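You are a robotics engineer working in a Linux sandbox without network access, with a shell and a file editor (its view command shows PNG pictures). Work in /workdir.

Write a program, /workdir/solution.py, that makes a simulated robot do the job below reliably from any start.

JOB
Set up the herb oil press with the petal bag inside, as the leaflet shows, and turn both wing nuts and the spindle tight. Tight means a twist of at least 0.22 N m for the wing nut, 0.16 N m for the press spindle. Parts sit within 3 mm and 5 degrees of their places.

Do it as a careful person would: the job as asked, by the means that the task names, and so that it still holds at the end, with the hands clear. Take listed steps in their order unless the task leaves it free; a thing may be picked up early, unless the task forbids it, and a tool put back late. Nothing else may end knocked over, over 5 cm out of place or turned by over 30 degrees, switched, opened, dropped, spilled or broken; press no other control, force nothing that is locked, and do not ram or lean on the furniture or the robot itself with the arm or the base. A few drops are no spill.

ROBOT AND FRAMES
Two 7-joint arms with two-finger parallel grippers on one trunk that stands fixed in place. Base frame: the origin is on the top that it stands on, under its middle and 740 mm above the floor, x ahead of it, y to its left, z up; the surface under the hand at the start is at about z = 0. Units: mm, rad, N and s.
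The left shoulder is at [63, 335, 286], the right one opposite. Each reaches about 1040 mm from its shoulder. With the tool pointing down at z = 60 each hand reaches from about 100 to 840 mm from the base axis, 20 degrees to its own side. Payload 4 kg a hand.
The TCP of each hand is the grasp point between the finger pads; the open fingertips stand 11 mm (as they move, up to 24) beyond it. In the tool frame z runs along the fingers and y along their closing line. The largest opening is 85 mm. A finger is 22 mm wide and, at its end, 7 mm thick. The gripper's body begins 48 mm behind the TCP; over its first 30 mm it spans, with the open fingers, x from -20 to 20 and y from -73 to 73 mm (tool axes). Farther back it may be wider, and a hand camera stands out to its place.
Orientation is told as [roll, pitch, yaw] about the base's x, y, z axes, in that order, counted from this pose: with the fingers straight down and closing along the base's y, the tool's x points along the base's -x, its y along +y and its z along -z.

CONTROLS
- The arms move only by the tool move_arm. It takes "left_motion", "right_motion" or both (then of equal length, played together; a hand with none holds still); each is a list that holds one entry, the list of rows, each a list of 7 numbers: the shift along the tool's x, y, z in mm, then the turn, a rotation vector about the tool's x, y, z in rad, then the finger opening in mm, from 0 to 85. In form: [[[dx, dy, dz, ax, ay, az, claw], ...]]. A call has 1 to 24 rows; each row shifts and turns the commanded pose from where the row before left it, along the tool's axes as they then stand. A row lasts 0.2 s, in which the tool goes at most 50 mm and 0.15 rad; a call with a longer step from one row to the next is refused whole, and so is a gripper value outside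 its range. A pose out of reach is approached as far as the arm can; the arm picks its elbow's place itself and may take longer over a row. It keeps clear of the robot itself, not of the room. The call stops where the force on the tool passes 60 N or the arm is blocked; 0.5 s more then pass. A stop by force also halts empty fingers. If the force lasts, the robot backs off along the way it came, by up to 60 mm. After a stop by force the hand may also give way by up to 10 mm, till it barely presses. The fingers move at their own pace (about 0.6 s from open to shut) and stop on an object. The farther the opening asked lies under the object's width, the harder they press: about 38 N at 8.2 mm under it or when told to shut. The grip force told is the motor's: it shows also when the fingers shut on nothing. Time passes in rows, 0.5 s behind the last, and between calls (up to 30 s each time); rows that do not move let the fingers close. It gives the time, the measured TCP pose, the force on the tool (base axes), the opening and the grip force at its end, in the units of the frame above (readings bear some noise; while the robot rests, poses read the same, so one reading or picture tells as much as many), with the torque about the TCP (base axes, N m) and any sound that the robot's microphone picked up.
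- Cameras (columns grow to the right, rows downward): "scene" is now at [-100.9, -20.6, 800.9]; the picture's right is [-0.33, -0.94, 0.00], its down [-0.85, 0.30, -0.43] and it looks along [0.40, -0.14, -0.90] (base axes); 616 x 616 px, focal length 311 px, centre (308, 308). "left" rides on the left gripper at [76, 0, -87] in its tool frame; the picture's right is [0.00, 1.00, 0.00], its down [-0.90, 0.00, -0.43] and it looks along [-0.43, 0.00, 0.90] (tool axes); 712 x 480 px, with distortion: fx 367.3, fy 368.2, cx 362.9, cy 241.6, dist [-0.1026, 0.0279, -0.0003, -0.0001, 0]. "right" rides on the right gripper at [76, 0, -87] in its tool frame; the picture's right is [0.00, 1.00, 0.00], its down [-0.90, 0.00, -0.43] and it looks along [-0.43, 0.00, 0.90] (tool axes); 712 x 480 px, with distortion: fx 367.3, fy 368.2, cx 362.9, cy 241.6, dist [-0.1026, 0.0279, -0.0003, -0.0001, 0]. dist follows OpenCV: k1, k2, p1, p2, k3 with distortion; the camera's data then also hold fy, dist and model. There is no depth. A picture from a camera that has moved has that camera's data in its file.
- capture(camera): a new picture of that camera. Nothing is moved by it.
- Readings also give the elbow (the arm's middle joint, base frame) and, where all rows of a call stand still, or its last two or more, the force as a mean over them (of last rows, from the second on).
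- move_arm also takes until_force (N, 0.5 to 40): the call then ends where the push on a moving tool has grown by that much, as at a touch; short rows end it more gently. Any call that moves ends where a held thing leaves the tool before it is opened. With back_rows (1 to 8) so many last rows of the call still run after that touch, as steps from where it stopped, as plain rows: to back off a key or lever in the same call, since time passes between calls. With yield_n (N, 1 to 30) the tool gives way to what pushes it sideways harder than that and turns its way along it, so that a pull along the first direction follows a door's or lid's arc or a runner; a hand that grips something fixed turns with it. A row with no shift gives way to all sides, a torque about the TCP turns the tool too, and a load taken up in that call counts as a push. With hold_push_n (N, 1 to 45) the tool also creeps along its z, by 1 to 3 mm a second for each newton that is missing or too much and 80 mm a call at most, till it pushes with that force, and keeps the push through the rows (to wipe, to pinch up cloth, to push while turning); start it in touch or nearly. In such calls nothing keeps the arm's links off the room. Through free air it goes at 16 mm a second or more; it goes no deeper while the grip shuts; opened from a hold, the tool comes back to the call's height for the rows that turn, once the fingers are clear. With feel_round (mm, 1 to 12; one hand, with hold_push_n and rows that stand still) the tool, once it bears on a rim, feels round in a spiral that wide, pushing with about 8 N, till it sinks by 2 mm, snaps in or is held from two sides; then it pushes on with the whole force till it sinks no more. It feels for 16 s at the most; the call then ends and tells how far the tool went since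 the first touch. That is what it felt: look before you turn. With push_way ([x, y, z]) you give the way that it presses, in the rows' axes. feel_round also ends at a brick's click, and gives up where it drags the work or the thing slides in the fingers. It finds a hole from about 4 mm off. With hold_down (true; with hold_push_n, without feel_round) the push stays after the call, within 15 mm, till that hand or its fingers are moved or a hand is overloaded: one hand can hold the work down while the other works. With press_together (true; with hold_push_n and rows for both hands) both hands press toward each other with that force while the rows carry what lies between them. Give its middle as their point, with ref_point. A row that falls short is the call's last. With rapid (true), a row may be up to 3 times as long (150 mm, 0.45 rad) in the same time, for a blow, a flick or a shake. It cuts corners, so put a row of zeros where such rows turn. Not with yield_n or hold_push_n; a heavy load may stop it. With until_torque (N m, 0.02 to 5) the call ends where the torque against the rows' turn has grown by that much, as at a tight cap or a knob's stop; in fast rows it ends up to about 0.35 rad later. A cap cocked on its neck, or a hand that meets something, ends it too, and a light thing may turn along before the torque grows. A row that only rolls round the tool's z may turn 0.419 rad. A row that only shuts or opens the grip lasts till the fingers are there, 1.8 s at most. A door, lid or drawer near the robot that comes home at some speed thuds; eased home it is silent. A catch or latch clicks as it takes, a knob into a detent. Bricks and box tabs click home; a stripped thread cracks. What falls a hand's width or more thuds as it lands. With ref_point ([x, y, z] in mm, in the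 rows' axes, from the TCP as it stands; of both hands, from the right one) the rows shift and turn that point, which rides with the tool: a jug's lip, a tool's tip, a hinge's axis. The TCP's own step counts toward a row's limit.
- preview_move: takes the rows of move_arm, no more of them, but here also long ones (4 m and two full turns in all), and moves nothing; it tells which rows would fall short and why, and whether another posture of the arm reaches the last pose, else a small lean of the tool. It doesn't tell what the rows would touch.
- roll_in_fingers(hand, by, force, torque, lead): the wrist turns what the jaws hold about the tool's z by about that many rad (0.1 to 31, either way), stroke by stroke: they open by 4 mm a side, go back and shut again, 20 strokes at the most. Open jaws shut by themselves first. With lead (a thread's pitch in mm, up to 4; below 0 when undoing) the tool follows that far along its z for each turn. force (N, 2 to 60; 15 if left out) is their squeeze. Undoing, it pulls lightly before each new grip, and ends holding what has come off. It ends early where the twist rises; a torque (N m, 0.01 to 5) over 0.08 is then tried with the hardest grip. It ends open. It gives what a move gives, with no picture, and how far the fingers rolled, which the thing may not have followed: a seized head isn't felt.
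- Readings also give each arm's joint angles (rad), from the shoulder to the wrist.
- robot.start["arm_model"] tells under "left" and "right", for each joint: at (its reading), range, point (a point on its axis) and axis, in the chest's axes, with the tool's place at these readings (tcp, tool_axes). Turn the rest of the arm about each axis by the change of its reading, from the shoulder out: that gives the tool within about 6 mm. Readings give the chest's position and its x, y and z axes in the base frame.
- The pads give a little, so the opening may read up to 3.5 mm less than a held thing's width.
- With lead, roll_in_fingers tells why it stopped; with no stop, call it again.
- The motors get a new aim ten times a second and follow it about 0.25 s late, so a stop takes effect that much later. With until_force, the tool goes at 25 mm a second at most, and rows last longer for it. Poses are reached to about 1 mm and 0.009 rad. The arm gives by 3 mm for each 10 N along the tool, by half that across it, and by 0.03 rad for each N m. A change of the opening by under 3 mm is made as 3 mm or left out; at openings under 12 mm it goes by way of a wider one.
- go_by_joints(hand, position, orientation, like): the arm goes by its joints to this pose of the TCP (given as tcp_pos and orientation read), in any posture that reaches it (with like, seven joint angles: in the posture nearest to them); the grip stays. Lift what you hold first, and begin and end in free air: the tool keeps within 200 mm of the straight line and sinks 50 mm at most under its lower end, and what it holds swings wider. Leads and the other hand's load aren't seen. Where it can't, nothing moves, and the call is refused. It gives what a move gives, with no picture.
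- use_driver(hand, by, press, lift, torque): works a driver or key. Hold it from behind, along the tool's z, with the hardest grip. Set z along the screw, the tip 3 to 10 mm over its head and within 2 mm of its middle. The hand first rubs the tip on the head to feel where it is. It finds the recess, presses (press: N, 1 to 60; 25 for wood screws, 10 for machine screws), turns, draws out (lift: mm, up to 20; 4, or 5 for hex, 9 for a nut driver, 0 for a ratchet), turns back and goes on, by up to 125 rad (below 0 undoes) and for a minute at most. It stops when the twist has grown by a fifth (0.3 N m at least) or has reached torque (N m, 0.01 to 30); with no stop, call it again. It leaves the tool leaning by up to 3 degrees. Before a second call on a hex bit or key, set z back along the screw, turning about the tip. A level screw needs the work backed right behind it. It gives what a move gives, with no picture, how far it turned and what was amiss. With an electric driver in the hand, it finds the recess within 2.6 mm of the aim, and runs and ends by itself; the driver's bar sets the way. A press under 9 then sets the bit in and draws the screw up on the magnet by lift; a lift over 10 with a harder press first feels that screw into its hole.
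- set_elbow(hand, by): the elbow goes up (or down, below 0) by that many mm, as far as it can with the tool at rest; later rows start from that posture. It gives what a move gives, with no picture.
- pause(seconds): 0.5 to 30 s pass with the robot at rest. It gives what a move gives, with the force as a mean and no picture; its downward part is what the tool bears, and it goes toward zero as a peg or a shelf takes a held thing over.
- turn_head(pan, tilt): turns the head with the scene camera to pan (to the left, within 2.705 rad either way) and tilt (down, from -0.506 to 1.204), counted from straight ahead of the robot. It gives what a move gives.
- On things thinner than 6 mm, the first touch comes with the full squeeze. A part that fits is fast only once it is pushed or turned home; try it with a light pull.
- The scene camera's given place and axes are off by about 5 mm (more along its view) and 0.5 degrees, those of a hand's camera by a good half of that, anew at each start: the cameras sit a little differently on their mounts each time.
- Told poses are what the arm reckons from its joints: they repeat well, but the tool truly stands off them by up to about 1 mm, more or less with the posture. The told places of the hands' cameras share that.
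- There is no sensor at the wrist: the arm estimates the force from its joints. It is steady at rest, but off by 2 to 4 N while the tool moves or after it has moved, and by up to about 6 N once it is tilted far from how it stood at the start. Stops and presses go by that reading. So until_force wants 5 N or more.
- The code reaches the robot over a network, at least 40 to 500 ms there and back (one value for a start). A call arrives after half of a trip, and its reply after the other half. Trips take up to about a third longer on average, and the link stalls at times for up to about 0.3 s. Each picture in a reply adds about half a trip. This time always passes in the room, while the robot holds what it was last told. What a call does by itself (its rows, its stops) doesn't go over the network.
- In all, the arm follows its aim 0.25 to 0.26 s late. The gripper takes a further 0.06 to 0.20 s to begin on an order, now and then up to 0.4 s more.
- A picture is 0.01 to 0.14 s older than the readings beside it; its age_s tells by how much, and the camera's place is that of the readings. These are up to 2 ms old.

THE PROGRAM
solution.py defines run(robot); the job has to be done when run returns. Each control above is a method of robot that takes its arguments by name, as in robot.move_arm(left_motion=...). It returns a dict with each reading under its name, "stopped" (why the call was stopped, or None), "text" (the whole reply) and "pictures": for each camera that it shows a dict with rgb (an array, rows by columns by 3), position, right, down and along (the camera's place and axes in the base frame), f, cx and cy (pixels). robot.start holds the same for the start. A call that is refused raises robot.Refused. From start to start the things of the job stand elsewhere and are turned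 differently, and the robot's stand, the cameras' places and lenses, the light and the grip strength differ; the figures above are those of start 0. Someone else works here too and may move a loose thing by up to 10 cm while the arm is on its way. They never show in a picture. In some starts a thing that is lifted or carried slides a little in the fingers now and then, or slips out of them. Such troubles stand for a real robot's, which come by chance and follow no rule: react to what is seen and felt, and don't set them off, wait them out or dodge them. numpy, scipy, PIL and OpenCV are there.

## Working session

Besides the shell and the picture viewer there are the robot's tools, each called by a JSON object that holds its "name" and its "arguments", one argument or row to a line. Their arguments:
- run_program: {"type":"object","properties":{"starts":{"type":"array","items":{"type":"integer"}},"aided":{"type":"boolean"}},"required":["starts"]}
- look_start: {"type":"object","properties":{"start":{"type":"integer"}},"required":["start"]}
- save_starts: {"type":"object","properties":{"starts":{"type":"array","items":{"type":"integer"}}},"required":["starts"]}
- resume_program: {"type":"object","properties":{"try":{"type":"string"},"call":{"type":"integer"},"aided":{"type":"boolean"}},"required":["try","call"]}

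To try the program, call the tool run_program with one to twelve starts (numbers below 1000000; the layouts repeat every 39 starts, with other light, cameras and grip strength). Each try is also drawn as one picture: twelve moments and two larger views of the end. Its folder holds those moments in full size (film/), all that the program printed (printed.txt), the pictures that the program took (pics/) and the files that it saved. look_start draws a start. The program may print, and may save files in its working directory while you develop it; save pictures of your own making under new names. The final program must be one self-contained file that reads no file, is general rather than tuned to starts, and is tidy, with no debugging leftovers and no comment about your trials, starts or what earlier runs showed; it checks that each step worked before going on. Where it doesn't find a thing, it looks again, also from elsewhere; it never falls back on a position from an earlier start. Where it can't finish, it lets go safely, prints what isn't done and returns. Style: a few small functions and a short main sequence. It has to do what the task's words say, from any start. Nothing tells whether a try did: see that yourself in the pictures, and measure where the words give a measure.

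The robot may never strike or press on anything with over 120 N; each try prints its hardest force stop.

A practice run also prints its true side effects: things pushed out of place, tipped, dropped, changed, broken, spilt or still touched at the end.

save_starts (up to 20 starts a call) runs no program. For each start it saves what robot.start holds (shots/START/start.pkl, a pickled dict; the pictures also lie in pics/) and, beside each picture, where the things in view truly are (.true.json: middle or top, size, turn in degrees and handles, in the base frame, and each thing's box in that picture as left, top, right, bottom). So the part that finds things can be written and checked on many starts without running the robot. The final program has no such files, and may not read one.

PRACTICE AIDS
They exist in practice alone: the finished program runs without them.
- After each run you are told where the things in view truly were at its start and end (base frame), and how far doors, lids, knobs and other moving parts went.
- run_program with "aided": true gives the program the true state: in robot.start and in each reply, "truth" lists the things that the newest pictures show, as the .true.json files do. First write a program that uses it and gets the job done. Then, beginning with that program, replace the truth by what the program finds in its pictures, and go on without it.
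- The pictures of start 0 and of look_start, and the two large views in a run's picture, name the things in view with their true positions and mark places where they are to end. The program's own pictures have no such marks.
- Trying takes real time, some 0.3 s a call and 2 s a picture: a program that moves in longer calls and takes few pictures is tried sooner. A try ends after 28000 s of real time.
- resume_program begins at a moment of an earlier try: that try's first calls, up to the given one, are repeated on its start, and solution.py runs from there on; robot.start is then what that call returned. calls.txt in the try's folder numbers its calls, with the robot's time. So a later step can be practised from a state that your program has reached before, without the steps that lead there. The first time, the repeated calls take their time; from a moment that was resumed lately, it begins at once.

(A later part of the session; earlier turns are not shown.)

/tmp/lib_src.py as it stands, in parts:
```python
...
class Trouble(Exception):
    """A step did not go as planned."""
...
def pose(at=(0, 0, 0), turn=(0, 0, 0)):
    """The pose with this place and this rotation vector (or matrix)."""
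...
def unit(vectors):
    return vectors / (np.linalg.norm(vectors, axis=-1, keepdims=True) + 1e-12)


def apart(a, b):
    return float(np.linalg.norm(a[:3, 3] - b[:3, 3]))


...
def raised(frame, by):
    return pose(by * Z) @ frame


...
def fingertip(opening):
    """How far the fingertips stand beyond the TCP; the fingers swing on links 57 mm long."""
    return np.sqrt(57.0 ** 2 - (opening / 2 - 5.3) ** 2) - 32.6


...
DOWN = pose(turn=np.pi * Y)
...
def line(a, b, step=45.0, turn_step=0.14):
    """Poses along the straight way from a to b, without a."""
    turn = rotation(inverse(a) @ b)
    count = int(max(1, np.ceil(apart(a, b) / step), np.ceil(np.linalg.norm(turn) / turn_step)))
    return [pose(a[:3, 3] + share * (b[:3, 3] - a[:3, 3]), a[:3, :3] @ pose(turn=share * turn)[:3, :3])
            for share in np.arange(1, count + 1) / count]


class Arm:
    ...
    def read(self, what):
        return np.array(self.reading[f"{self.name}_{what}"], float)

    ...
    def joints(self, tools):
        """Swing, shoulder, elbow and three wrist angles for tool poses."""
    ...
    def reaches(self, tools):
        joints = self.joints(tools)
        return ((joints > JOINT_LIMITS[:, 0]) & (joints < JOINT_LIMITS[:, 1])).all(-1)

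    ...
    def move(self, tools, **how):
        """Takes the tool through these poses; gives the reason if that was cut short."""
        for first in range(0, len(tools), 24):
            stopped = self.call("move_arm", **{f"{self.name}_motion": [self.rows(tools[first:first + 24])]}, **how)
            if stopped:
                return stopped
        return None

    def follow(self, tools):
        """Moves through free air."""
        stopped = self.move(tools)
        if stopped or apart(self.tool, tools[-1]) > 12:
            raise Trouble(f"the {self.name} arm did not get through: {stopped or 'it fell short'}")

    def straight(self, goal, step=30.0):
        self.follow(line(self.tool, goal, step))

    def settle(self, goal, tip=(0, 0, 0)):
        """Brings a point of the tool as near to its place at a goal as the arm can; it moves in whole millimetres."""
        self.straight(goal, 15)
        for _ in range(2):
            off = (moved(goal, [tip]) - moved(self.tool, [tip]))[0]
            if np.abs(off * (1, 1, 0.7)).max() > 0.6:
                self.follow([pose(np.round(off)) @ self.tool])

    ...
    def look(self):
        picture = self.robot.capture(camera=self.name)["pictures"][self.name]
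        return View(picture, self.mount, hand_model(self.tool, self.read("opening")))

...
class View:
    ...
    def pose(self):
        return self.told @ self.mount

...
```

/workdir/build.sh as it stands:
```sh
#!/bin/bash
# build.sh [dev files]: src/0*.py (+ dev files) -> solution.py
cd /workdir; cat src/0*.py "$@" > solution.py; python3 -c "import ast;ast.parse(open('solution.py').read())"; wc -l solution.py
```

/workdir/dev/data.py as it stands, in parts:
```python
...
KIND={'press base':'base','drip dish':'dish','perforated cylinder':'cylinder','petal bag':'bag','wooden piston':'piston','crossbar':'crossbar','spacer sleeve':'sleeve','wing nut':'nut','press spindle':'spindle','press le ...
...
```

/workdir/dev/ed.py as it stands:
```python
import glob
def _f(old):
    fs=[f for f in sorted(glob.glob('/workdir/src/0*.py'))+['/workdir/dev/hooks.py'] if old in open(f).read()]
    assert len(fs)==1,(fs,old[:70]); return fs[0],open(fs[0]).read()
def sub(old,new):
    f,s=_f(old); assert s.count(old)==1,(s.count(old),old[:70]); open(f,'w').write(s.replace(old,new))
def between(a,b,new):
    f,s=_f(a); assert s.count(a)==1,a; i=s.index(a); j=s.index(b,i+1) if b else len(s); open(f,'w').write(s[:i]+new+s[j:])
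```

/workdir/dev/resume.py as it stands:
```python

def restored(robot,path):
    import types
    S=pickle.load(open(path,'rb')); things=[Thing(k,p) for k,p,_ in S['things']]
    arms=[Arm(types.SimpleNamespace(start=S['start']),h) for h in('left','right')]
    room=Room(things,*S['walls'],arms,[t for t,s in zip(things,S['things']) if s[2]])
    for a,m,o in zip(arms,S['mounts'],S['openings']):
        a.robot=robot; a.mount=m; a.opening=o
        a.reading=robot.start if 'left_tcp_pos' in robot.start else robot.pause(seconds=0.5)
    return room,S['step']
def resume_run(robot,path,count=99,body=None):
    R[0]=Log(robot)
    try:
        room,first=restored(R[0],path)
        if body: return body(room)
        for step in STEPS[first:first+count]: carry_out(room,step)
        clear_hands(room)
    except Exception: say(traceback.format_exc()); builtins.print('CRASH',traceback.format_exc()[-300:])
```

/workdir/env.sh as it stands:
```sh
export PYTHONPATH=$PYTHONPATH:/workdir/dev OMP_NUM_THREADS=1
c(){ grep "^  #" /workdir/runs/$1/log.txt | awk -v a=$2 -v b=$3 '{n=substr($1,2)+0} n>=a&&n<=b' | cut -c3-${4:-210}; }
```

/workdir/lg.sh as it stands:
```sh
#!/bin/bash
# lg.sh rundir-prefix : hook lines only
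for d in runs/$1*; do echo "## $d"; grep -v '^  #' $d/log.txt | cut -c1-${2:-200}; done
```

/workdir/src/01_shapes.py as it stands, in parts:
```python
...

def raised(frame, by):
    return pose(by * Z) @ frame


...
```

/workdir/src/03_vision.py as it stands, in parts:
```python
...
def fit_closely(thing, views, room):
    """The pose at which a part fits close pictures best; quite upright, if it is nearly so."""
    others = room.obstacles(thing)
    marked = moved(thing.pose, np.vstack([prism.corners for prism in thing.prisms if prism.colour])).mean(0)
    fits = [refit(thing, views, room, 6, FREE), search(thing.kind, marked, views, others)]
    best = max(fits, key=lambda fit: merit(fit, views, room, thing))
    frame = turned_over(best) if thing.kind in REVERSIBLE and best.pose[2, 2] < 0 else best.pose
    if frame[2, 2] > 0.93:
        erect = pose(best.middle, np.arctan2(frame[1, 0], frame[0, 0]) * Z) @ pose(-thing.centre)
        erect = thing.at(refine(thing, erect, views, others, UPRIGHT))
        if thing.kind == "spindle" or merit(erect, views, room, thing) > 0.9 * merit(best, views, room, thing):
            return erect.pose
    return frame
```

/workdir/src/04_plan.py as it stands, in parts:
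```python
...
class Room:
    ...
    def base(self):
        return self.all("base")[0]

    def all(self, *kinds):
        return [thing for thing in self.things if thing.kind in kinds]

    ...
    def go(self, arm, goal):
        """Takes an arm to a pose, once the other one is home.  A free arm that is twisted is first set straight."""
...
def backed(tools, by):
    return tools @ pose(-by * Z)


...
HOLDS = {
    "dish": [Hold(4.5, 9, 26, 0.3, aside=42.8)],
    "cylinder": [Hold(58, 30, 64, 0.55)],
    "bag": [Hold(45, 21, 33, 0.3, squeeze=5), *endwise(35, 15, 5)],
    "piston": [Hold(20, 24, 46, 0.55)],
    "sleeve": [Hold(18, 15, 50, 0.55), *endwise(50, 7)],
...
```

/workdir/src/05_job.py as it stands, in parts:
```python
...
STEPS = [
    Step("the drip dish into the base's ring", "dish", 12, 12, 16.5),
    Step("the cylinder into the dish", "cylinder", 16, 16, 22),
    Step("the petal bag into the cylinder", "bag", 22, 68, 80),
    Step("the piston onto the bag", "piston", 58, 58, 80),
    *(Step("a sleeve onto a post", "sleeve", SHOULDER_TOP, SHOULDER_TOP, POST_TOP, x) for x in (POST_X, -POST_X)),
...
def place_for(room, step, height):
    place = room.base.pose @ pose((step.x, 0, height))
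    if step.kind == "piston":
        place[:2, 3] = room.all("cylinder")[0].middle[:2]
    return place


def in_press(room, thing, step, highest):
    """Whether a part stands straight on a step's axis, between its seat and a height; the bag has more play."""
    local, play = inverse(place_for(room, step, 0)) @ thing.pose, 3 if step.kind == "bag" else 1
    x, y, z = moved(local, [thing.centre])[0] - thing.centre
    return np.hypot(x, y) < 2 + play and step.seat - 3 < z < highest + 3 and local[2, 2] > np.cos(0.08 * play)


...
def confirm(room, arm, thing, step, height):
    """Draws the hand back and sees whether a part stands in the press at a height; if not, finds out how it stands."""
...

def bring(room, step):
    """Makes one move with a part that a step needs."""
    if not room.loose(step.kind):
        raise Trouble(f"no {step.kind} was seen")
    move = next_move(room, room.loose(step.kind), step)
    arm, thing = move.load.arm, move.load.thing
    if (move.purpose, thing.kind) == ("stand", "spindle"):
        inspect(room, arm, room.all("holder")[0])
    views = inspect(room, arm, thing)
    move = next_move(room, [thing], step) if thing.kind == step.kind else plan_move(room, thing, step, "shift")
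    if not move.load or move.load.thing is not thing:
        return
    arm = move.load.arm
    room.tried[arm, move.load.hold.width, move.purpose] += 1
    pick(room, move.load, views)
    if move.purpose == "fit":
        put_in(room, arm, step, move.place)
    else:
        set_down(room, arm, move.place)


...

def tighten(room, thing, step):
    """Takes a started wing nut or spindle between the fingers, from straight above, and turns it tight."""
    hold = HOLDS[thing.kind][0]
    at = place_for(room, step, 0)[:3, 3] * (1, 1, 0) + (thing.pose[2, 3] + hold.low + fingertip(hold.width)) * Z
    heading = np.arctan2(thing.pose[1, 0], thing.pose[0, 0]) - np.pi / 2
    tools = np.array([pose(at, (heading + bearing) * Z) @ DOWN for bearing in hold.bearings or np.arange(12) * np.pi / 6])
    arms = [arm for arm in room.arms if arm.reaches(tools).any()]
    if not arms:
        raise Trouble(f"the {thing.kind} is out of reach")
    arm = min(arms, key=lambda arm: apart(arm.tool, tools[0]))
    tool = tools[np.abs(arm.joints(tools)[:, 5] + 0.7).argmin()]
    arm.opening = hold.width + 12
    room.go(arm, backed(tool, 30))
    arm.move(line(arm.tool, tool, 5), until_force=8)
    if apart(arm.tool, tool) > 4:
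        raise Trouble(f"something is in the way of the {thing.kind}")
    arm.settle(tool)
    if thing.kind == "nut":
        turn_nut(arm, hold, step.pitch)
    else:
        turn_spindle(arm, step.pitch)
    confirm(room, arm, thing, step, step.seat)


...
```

```bash
cd /workdir; . ./env.sh; ./lg.sh 026 170 | head -30; c 026_start22 1 63 170 | awk 'NR>=12 && NR<=30'
```

```text
## runs/026_start22
next_move #0 crossbar stand 25 right w32/48 tilt 11>14 to [240. 104.   9.] [5s]
inspect #7 crossbar [ 350. -548.   13.] err[ 0.6 -0.  -0.4] t21/26 moved 0.5 sup 0.83 [2s]
next_move #7 crossbar stand 23 right w32/48 tilt 7>14 to [240. 104.   9.] [3s]
pick #18 op 31.5 [ 350. -547.   59.] err[ 0.7 -0.4  0. ] t26/25 [0s]
check_grasp #21 [240. 104.  46.] err[0.1 0.6 0.1] t0/1 sup 0.83 [0s]
lower #26 calls 5 off [-0.4  0.7  0.7] F[ 0.3  0.9 -0.1] [240. 105.  17.] err[-0.4  0.7 -0.3] t0/1 [0s]
next_move #28 crossbar fit 3 right w30/46 tilt 0>0 to [ 238. -147.  111.] [1s]
inspect #33 crossbar [240. 105.  16.] err[-0.1  1.1 -0.4] t0/0 moved 1.2 sup 0.84 [1s]
next_move #33 crossbar fit 4 right w30/46 tilt 0>0 to [ 238. -147.  111.] [1s]
pick #42 op 30.0 [240. 105.  60.] err[-0.1  0.5  0.1] t0/0 [0s]
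check_grasp #45 [ 238. -145.  178.] err[-0.1  0.5  0. ] t0/1 sup 0.90 [0s]
sight_base #45 [ 238. -147.   70.] err[ 0.3  1.3 -0. ] t0/0 by [0.5 0.1 0.1] sup 0.88 [0s]
lower #53 calls 8 off [-0.9 -0.7 -0.5] F[ 0.4  0.2 -0.3] [ 237. -147.  117.] err[ 0.5  0.7 -0.6] t0/0 [0s]
sight_base #56 [ 238. -147.   70.] err[0.3 1.2 0. ] t0/0 by [ 0.  -0.1  0. ] sup 0.88 [0s]
confirm #56 [ 238. -147.  118.] err[ 0.6  1.1 -0. ] t0/0 local [ 0.1 -0.7  0. ] [0s]
carry_out #56 ==== crossbar done t=444.4 real=188 [15s]
#12 t369.6 r 1  p[350.1,-557.4,60.9] o[-0.208,0.004,3.11] F[0.4,-0.9,1.4] Tz-0.05 op48.0/48.3 g0.0 q[-0.8,0.6,0.1,2.0,-0.3,0.7,1.0]   [2.4|62]
#13 t372.1 r 6 {'until_force': 8} p[348.9,-552.9,33.8] o[-0.208,0.004,3.11] F[1.1,-1.2,2.2] Tz0.01 op48.0/48.3 g0.0 q[-0.8,0.7,0.0,2.0,-0.3,0.6,1.0]   [3.5|65]
#14 t372.9 r 1  p[349.7,-551.4,35.4] o[-0.21,0.002,3.119] F[1.0,0.9,2.0] Tz-0.08 op48.0/48.3 g0.0 q[-0.8,0.7,0.0,2.0,-0.3,0.6,1.0]   [1.2|66]
#15 t373.7 r 1  p[350.1,-553.1,36.1] o[-0.208,0.003,3.119] F[-0.8,0.1,2.5] Tz-0.14 op48.0/48.3 g0.0 q[-0.8,0.7,0.0,2.0,-0.3,0.7,1.0]   [1.5|68]
#16 t374.4 r 1  p[348.5,-552.0,34.4] o[-0.21,0.003,3.119] F[-0.6,-2.0,1.7] Tz-0.19 op48.0/48.3 g0.0 q[-0.8,0.7,0.0,2.0,-0.3,0.6,1.0]   [1.1|69]
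#17 t375.6 r 1  p[348.5,-552.3,34.4] o[-0.208,0.003,3.119] F[-0.6,-2.1,2.1] Tz-0.26 op20.0/31.5 g41.1 q[-0.8,0.7,0.0,2.0,-0.3,0.6,1.0]   [2.3|71]
#18 t377.0 r 4  p[348.6,-551.9,80.4] o[-0.208,0.002,3.121] F[-1.2,0.4,-4.3] Tz-0.08 op20.0/31.5 g41.0 q[-0.7,0.6,0.1,2.0,-0.3,0.8,1.0]   [3.1|75]
#19 t382.9 r 24  p[272.0,76.7,349.9] o[0.232,0.004,-1.152] F[1.5,-0.6,-1.5] Tz-0.1 op20.0/31.5 g41.0 q[0.7,0.3,-0.7,1.5,0.4,1.3,0.6]   [14.3|89]
#20 t385.2 r 9  p[235.8,100.1,67.2] o[0.253,-0.004,-1.053] F[-0.6,-2.5,-0.5] Tz-0.12 op20.0/31.5 g41.0 q[1.0,0.6,-0.4,2.0,0.9,0.6,0.0]   [6.0|95]
#21 capture right  [1.2]
#22 t386.4 r 1  p[236.5,100.9,67.6] o[0.251,-0.003,-1.043] F[1.8,-0.7,-0.3] Tz-0.03 op20.0/31.5 g40.9 q[1.0,0.7,-0.4,2.0,0.9,0.6,0.0]   [2.2|99]
#23 t388.1 r 6 {'until_force': 6} p[235.6,99.8,40.9] o[0.243,0.0,-1.044] F[-0.1,-0.7,0.4] Tz-0.05 op20.0/31.5 g40.6 q[1.0,0.7,-0.4,2.0,0.9,0.5,-0.0]   [3.6|103]
#24 t388.9 r 1  p[236.6,100.6,41.6] o[0.25,-0.003,-1.052] F[0.7,-1.5,-1.8] Tz-0.04 op20.0/31.5 g40.3 q[1.1,0.7,-0.3,2.0,0.9,0.5,-0.0]   [1.5|104]
#25 t389.7 r 1  p[235.6,100.5,41.8] o[0.25,-0.003,-1.052] F[1.1,-1.2,-3.5] Tz-0.12 op20.0/31.5 g41.0 q[1.1,0.7,-0.3,2.0,0.9,0.5,-0.0]   [1.6|106]
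#26 t391.1 r 4 {'until_force': 6} p[235.4,101.1,37.8] o[0.251,0.002,-1.047] F[0.3,0.9,-0.1] Tz-0.27 op20.0/31.5 g40.8 q[1.1,0.7,-0.3,2.0,0.9,0.5,-0.1] stopped in row 4 
#27 t392.1 r 1  p[235.5,101.1,37.9] o[0.251,0.002,-1.047] F[1.1,1.3,1.9] Tz-0.2 op42.0/42.2 g0.1 q[1.1,0.7,-0.3,2.0,0.9,0.5,-0.1]   [1.0|110]
#28 t393.5 r 4  p[225.6,94.5,81.5] o[0.253,0.002,-1.047] F[-0.5,0.5,-0.9] Tz-0.06 op42.0/42.2 g0.0 q[1.0,0.6,-0.4,2.0,0.8,0.6,0.0]   [1.2|111]
#29 t395.6 r set_elbow {'by': 77.03} p[225.7,94.6,81.1] o[0.251,0.002,-1.047] F[1.6,0.0,-0.8] Tz-0.03 op/42.2 g0.0 q[1.0,0.6,-0.4,2.0,0.8,0.6,0.1]   [2.1|114]
#30 t399.4 r 16  p[266.5,60.9,137.5] o[-0.346,0.0,3.142] F[-1.1,-0.2,0.0] Tz-0.05 op85.0/85.1 g0.2 q[0.7,0.4,-0.3,2.1,-0.2,0.4,-0.8]   [4.1|118]
```

```bash
cd /workdir; . ./env.sh; cat > /tmp/r1.py <<'EOF'
def body(room):
    step=STEPS[2]; bag=room.all('bag')[0]; arm=min(room.arms,key=lambda a:np.linalg.norm(a.tool[:3,3]-bag.middle))
    def tell(w):
        T={KIND.get(t['name']):t for t in R[0].truth}
        say(w,[(k,np.subtract(T[k]['centre'],T['base']['centre']).tolist(),T[k]['tilt']) for k in('bag','cylinder','dish') if k in T])
    axis=place_for(room,step,0)[:3,3]
    for shift in ((-3,0,0),(-2,0,0),(0,3,0),(0,-3,0),(4,0,0),(-4,0,0)):
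        arm.opening=0
        tool=pose(axis+(57.5+fingertip(0))*Z,np.pi*Z)@DOWN
        room.go(arm,raised(tool,35)); v=arm.look(); tell('before')
        st=arm.move(line(arm.tool,raised(tool,-6),3),until_force=5); say('touch',st,arm.tool[:3,3]-tool[:3,3],arm.read('force'))
        arm.straight(pose(shift)@arm.tool); say('drag',shift,arm.tool[:3,3]-tool[:3,3],arm.read('force'))
        arm.straight(raised(arm.tool,35)); arm.look(); tell('after')
def run(robot): resume_run(robot,'/workdir/runs/022_start27/state_0113.pkl',1,body)
EOF
./build.sh dev/hooks.py dev/resume.py /tmp/r1.py
```

```text
1733 solution.py
```

{"name": "resume_program", "arguments": {
  "try": "022_start27",
  "call": 113,
  "aided": true
}}

```text
start 27: the program ran to its end; ended at 315 s after 38 calls; force stops 0; side effects: none; picture: runs/027_start27/film.png
truly, at the start (base frame, mm): press base middle [326.0, 46.0, 70.0], turned -6.0 degrees; drip dish middle [281.0, 297.0, 22.0], turned -90.0 degrees; perforated cylinder middle [384.0, 394.0, 41.0], turned -6.0 degrees; petal bag middle [465.0, 496.0, 23.0], turned -5.0 degrees; wooden piston middle [402.0, 270.0, 32.0], turned -70.0 degrees; crossbar middle [373.0, -308.0, 24.0], turned 0.0 degrees; spacer sleeve middle [387.0, -270.0, 34.0], turned -178.0 degrees; spacer sleeve middle [402.0, -123.0, 34.0], turned -179.0 degrees; wing nut middle [436.0, -259.0, 18.0], turned 103.0 degrees; wing nut middle [419.0, -166.0, 18.0], turned 163.0 degrees; press spindle middle [483.0, -100.0, 21.0], turned 85.0 degrees; dish board middle [341.0, 337.0, 5.0], turned -90.0 degrees; press leaflet middle [631.0, 12.0, 133.0], turned -90.0 degrees; screw board middle [373.0, -228.0, 19.0], turned -90.0 degrees
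truly, at the end (base frame, mm): press base middle [326.0, 46.0, 70.0], turned -6.0 degrees; drip dish middle [326.0, 45.0, 25.0], turned -99.0 degrees; perforated cylinder middle [327.0, 46.0, 48.0], turned -84.0 degrees; petal bag middle [329.0, 46.0, 40.0], turned -80.0 degrees; wooden piston middle [402.0, 270.0, 32.0], turned -70.0 degrees; crossbar middle [373.0, -308.0, 24.0], turned 0.0 degrees; spacer sleeve middle [387.0, -270.0, 34.0], turned -178.0 degrees; spacer sleeve middle [402.0, -123.0, 34.0], turned -179.0 degrees; wing nut middle [436.0, -259.0, 18.0], turned 103.0 degrees; wing nut middle [419.0, -166.0, 18.0], turned 163.0 degrees; press spindle middle [483.0, -100.0, 21.0], turned 85.0 degrees; screw board middle [373.0, -228.0, 19.0], turned -90.0 degrees; press leaflet middle [631.0, 12.0, 133.0], turned -90.0 degrees; dish board middle [341.0, 337.0, 5.0], turned -90.0 degrees
```

```bash
cd /workdir; ./lg.sh 027 190 | head -40
```

```text
## runs/027_start27
before [('bag', [3.0, 0.0, -30.0], 180), ('cylinder', [1.0, 0.0, -22.0], 0), ('dish', [0.0, -1.0, -45.0], 0)]
touch stopped in row 13 (left hand): the force on the tool changed by as much as was asked; the commanded pose now lies on the row's line, as far along as the tool got [-0.2  0.8  0.2] [-0.8
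drag (-3, 0, 0) [-2.8  0.   0.2] [-0.7  0.8  0.1]
after [('bag', [3.0, 0.0, -30.0], 180), ('cylinder', [1.0, 0.0, -22.0], 0), ('dish', [0.0, -1.0, -45.0], 0)]
before [('bag', [3.0, 0.0, -30.0], 180), ('cylinder', [1.0, 0.0, -22.0], 0), ('dish', [0.0, -1.0, -45.0], 0)]
touch stopped in row 14 (left hand): the force on the tool changed by as much as was asked; the commanded pose now lies on the row's line, as far along as the tool got [1.  0.  0.3] [-1.3  1
drag (-2, 0, 0) [-1.4 -0.2  0.2] [-0.7  0.5 -0.6]
after [('bag', [3.0, 0.0, -30.0], 180), ('cylinder', [1.0, 0.0, -22.0], 0), ('dish', [0.0, -1.0, -45.0], 0)]
before [('bag', [3.0, 0.0, -30.0], 180), ('cylinder', [1.0, 0.0, -22.0], 0), ('dish', [0.0, -1.0, -45.0], 0)]
touch stopped in row 14 (left hand): the force on the tool changed by as much as was asked; the commanded pose now lies on the row's line, as far along as the tool got [0.  0.5 0.2] [-0.6  2
drag (0, 3, 0) [0.3 3.4 0.4] [-1.3  0.4  0.3]
after [('bag', [3.0, 0.0, -30.0], 180), ('cylinder', [1.0, 0.0, -22.0], 0), ('dish', [0.0, -1.0, -45.0], 0)]
before [('bag', [3.0, 0.0, -30.0], 180), ('cylinder', [1.0, 0.0, -22.0], 0), ('dish', [0.0, -1.0, -45.0], 0)]
touch stopped in row 14 (left hand): the force on the tool changed by as much as was asked; the commanded pose now lies on the row's line, as far along as the tool got [-0.1  0.1 -0. ] [-0.9
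drag (0, -3, 0) [ 0.1 -2.8  1.4] [-0.7  2.1  3.6]
after [('bag', [3.0, 0.0, -30.0], 180), ('cylinder', [1.0, 0.0, -22.0], 0), ('dish', [0.0, -1.0, -45.0], 0)]
before [('bag', [3.0, 0.0, -30.0], 180), ('cylinder', [1.0, 0.0, -22.0], 0), ('dish', [0.0, -1.0, -45.0], 0)]
touch stopped in row 14 (left hand): the force on the tool changed by as much as was asked; the commanded pose now lies on the row's line, as far along as the tool got [ 0.1 -0.6  0.2] [0.1 
drag (4, 0, 0) [ 4.7 -1.1  0.3] [-0.8  1.2 -1.2]
after [('bag', [3.0, 0.0, -30.0], 180), ('cylinder', [1.0, 0.0, -22.0], 0), ('dish', [0.0, -1.0, -45.0], 0)]
before [('bag', [3.0, 0.0, -30.0], 180), ('cylinder', [1.0, 0.0, -22.0], 0), ('dish', [0.0, -1.0, -45.0], 0)]
touch stopped in row 14 (left hand): the force on the tool changed by as much as was asked; the commanded pose now lies on the row's line, as far along as the tool got [-0.8  0.8  0.2] [-1.4
drag (-4, 0, 0) [-4.9  0.3  0.4] [0.5 1.3 0.2]
after [('bag', [3.0, 0.0, -30.0], 180), ('cylinder', [1.0, 0.0, -22.0], 0), ('dish', [0.0, -1.0, -45.0], 0)]
```

```bash
cd /workdir; . ./env.sh; python3 - <<'EOF'
s=open('/tmp/r1.py').read()
s=s.replace("for shift in ((-3,0,0),(-2,0,0),(0,3,0),(0,-3,0),(4,0,0),(-4,0,0)):","for *shift,press in ((-3,0,0,1),(-3,0,0,2),(0,3,0,2),(0,-3,0,2),(4,0,0,3),(-4,0,0,2)):")
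s=s.replace("say('touch',st,","say('touch',").replace("arm.straight(pose(shift)@arm.tool);","low=raised(arm.tool,-press); arm.follow([low,low,*line(low,pose(shift)@low,1.5)]);").replace(" v=arm.look(); tell('before')","")
open('/tmp/r1.py','w').write(s)
EOF
./build.sh dev/hooks.py dev/resume.py /tmp/r1.py
```

```text
1733 solution.py
```

{"name": "resume_program", "arguments": {
  "try": "022_start27",
  "call": 113,
  "aided": true
}}

```text
start 27: the program ran to its end; ended at 317 s after 32 calls; force stops 0; side effects: none; picture: runs/028_start27/film.png
truly, at the start (base frame, mm): press base middle [326.0, 46.0, 70.0], turned -6.0 degrees; drip dish middle [281.0, 297.0, 22.0], turned -90.0 degrees; perforated cylinder middle [384.0, 394.0, 41.0], turned -6.0 degrees; petal bag middle [465.0, 496.0, 23.0], turned -5.0 degrees; wooden piston middle [402.0, 270.0, 32.0], turned -70.0 degrees; crossbar middle [373.0, -308.0, 24.0], turned 0.0 degrees; spacer sleeve middle [387.0, -270.0, 34.0], turned -178.0 degrees; spacer sleeve middle [402.0, -123.0, 34.0], turned -179.0 degrees; wing nut middle [436.0, -259.0, 18.0], turned 103.0 degrees; wing nut middle [419.0, -166.0, 18.0], turned 163.0 degrees; press spindle middle [483.0, -100.0, 21.0], turned 85.0 degrees; dish board middle [341.0, 337.0, 5.0], turned -90.0 degrees; press leaflet middle [631.0, 12.0, 133.0], turned -90.0 degrees; screw board middle [373.0, -228.0, 19.0], turned -90.0 degrees
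truly, at the end (base frame, mm): press base middle [326.0, 45.0, 70.0], turned -6.0 degrees; drip dish middle [326.0, 45.0, 25.0], turned -99.0 degrees; perforated cylinder middle [327.0, 45.0, 48.0], turned -84.0 degrees; petal bag middle [326.0, 42.0, 40.0], turned -80.0 degrees; wooden piston middle [402.0, 270.0, 32.0], turned -70.0 degrees; crossbar middle [373.0, -308.0, 24.0], turned 0.0 degrees; spacer sleeve middle [387.0, -270.0, 34.0], turned -178.0 degrees; spacer sleeve middle [402.0, -123.0, 34.0], turned -179.0 degrees; wing nut middle [436.0, -259.0, 18.0], turned 103.0 degrees; wing nut middle [419.0, -166.0, 18.0], turned 163.0 degrees; press spindle middle [483.0, -100.0, 21.0], turned 85.0 degrees; screw board middle [373.0, -228.0, 19.0], turned -90.0 degrees; press leaflet middle [631.0, 12.0, 133.0], turned -90.0 degrees; dish board middle [341.0, 337.0, 5.0], turned -90.0 degrees
```

```bash
cd /workdir; ./lg.sh 028 190 | head -40
```

```text
## runs/028_start27
touch [ 0.  -0.4  0.4] [-0.7  2.7  1.7]
drag [-3, 0, 0] [-1.5 -0.8  0.5] [0.5 1.8 2.7]
after [('bag', [1.0, 0.0, -30.0], 180), ('cylinder', [1.0, 0.0, -22.0], 0), ('dish', [0.0, -1.0, -45.0], 0)]
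touch [0.1 0.8 0.3] [-1.   1.   0.5]
drag [-3, 0, 0] [-1.4  0.   0.3] [1.6 1.9 2.5]
after [('bag', [0.0, -1.0, -30.0], 180), ('cylinder', [0.0, 0.0, -22.0], 0), ('dish', [0.0, -1.0, -45.0], 0)]
touch [0.  0.1 0.2] [-1.5  1.   2.1]
drag [0, 3, 0] [0.4 0.8 0.4] [-2.1 -1.2  4.8]
after [('bag', [0.0, 0.0, -30.0], 180), ('cylinder', [1.0, 0.0, -22.0], 0), ('dish', [0.0, -1.0, -45.0], 0)]
touch [0.1 1.2 0.3] [-0.7  0.8  1.3]
drag [0, -3, 0] [ 0.5 -1.3  0.5] [-0.4  2.6  1.9]
after [('bag', [0.0, -1.0, -30.0], 180), ('cylinder', [1.0, 0.0, -22.0], 0), ('dish', [0.0, 0.0, -45.0], 0)]
touch [0.  0.1 0.4] [-0.7  0.9  0.8]
drag [4, 0, 0] [ 2.7 -0.9  0.4] [-4.3  2.4  6.1]
after [('bag', [3.0, -2.0, -30.0], 180), ('cylinder', [1.0, 0.0, -22.0], 0), ('dish', [0.0, 0.0, -45.0], 0)]
touch [0.2 0.5 0.2] [0.7 2.1 2.1]
drag [-4, 0, 0] [-2.4 -0.7  0.4] [2.7 2.3 3.9]
after [('bag', [0.0, -3.0, -30.0], 180), ('cylinder', [1.0, 0.0, -22.0], 0), ('dish', [0.0, 0.0, -45.0], 0)]
```

```bash
cd /workdir; . ./env.sh; python3 - <<'EOF'
from ed import *
between('''def tighten(room, thing, step):''','''    if thing.kind == "nut":
        turn_nut''','''def tighten(room, thing, step):
    """Takes a started wing nut or spindle between the fingers and turns it tight."""
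    hold = HOLDS[thing.kind][0]
    tips = place_for(room, step, 0)[:3, 3] * (1, 1, 0) + (thing.pose[2, 3] + hold.low) * Z
    headings = yaw_of(thing.pose) - np.pi / 2 + np.array(hold.bearings or np.arange(12) * np.pi / 6)
    arm, tool = come_down(room, thing, tips + fingertip(hold.width) * Z, headings, hold.width + 12)
    arm.settle(tool)
''')
sub('''def bring(room, step):''','''def come_down(room, thing, at, headings, opening):
    """Brings the nearer hand straight down to a part in the press, at the heading that suits its wrist."""
    tools = np.array([pose(at, heading * Z) @ DOWN for heading in headings])
    arms = [arm for arm in room.arms if arm.reaches(tools).any()]
    if not arms:
        raise Trouble(f"the {thing.kind} is out of reach")
    arm = min(arms, key=lambda arm: apart(arm.tool, tools[0]))
    tool, arm.opening = tools[np.abs(arm.joints(tools)[:, 5] + 0.7).argmin()], opening
    room.go(arm, backed(tool, 35))
    arm.move(line(arm.tool, tool, 5), until_force=8)
    if apart(arm.tool, tool) > 4:
        raise Trouble(f"something is in the way of the {thing.kind}")
    return arm, tool


def centre_bag(room, bag, step):
    """If the bag has landed off the middle, draws it there with the shut fingertips on its top."""
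    for _ in range(3):
        top = place_for(room, step, step.seat + bag.corners[:, 2].max())[:3, 3]
        off = (top - bag.middle) * (1, 1, 0)
        if np.linalg.norm(off) < 1.8 or not in_press(room, bag, step, step.seat):
            return
        clear_of_posts = yaw_of(room.base.pose) + np.pi / 4 + np.arange(4) * np.pi / 2
        arm, _ = come_down(room, bag, top - off + (fingertip(0) - 1) * Z, clear_of_posts, 0)
        pressed = raised(arm.tool, -1.5)
        arm.follow([pressed, pressed, *line(pressed, pose(off + 1.2 * unit(off)) @ pressed, 1.5)])
        confirm(room, arm, bag, step, step.seat)


def bring(room, step):''')
sub('''        tighten(room, thing, step)
    if in_press''','''        tighten(room, thing, step)
    elif step.kind == "bag":
        centre_bag(room, thing, step)
    if in_press''')
sub('''def raised(frame, by):''','''def yaw_of(frame):
    return np.arctan2(frame[1, 0], frame[0, 0])


def raised(frame, by):''')
sub('np.arctan2(frame[1, 0], frame[0, 0]) * Z) @ pose(-thing.centre)','yaw_of(frame) * Z) @ pose(-thing.centre)')
EOF
cat > /tmp/r1.py <<'EOF'
def run(robot): resume_run(robot,'/workdir/runs/022_start27/state_0113.pkl',2)
EOF
./build.sh dev/hooks.py dev/resume.py /tmp/r1.py
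```

```text
1745 solution.py
```

{"name": "resume_program", "arguments": {
  "try": "022_start27",
  "call": 113,
  "aided": true
}}

```text
start 27: the program ran to its end; ended at 341 s after 43 calls; force stops 0; side effects: none; picture: runs/029_start27/film.png
truly, at the start (base frame, mm): press base middle [326.0, 46.0, 70.0], turned -6.0 degrees; drip dish middle [281.0, 297.0, 22.0], turned -90.0 degrees; perforated cylinder middle [384.0, 394.0, 41.0], turned -6.0 degrees; petal bag middle [465.0, 496.0, 23.0], turned -5.0 degrees; wooden piston middle [402.0, 270.0, 32.0], turned -70.0 degrees; crossbar middle [373.0, -308.0, 24.0], turned 0.0 degrees; spacer sleeve middle [387.0, -270.0, 34.0], turned -178.0 degrees; spacer sleeve middle [402.0, -123.0, 34.0], turned -179.0 degrees; wing nut middle [436.0, -259.0, 18.0], turned 103.0 degrees; wing nut middle [419.0, -166.0, 18.0], turned 163.0 degrees; press spindle middle [483.0, -100.0, 21.0], turned 85.0 degrees; dish board middle [341.0, 337.0, 5.0], turned -90.0 degrees; press leaflet middle [631.0, 12.0, 133.0], turned -90.0 degrees; screw board middle [373.0, -228.0, 19.0], turned -90.0 degrees
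truly, at the end (base frame, mm): press base middle [326.0, 46.0, 70.0], turned -6.0 degrees; drip dish middle [325.0, 45.0, 25.0], turned -99.0 degrees; perforated cylinder middle [326.0, 46.0, 48.0], turned -84.0 degrees; wooden piston middle [327.0, 46.0, 81.0], turned -110.0 degrees; crossbar middle [373.0, -308.0, 24.0], turned 0.0 degrees; spacer sleeve middle [387.0, -270.0, 34.0], turned -178.0 degrees; spacer sleeve middle [402.0, -123.0, 34.0], turned -179.0 degrees; wing nut middle [436.0, -259.0, 18.0], turned 103.0 degrees; wing nut middle [419.0, -166.0, 18.0], turned 163.0 degrees; press spindle middle [483.0, -100.0, 21.0], turned 85.0 degrees
```

```bash
cd /workdir; ./lg.sh 028 190 >/dev/null; ./lg.sh 029 170 | head -40
```

```text
## runs/029_start27
sight_base #7 [326.  45.  70.] err[-0.1 -1.  -0.2] t0/0 by [-0.2  0.  -0.1] sup 0.87 [0s]
confirm #7 [328.  45.  40.] err[ 0.4 -1.1 -0.2] t0/180 local [2.5 0.2 0. ] [0s]
sight_base #12 [326.  45.  70.] err[ 0.  -0.8  0. ] t0/0 by [0.1 0.2 0.2] sup 0.86 [0s]
confirm #12 [326.  45.  40.] err[ 0.9 -0.9  0. ] t0/180 local [-0.1 -0.2  0. ] [0s]
carry_out #12 ==== bag done t=280.5 real=37 [1s]
next_move #12 piston fit 3 left w20/36 tilt 0>0 to [326.  45.  58.] [2s]
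inspect #16 piston [402. 270.  31.] err[ 0.3 -0.4 -0.7] t0/0 moved 1.1 sup 0.82 [1s]
next_move #16 piston fit 2 left w20/36 tilt 0>0 to [326.  45.  58.] [2s]
pick #25 op 19.6 [403. 269.  77.] err[ 0.7 -0.4 -0.2] t0/1 [0s]
check_grasp #28 [325.  45. 133.] err[-0.1 -1.3 -1. ] t0/1 sup 0.71 [0s]
sight_base #28 [326.  45.  70.] err[ 0.1 -0.8 -0.2] t0/0 by [ 0.1 -0.  -0.2] sup 0.89 [0s]
lower #32 calls 4 off [ 0.6 -0.3 -0.3] F[0.3 1.  1.8] [327.  45.  81.] err[-0.   0.1 -0.5] t0/0 [0s]
sight_base #35 [326.  45.  70.] err[ 0.1 -1.  -0.3] t0/0 by [ 0.1 -0.2 -0.1] sup 0.89 [0s]
confirm #35 [327.  45.  81.] err[ 0.4 -0.8 -0.3] t0/0 local [1.  0.1 0. ] [0s]
carry_out #35 ==== piston done t=323.7 real=92 [6s]
```

```bash
cd /workdir; ./build.sh dev/hooks.py; cp -r src src_v7
```

```text
1726 solution.py
```

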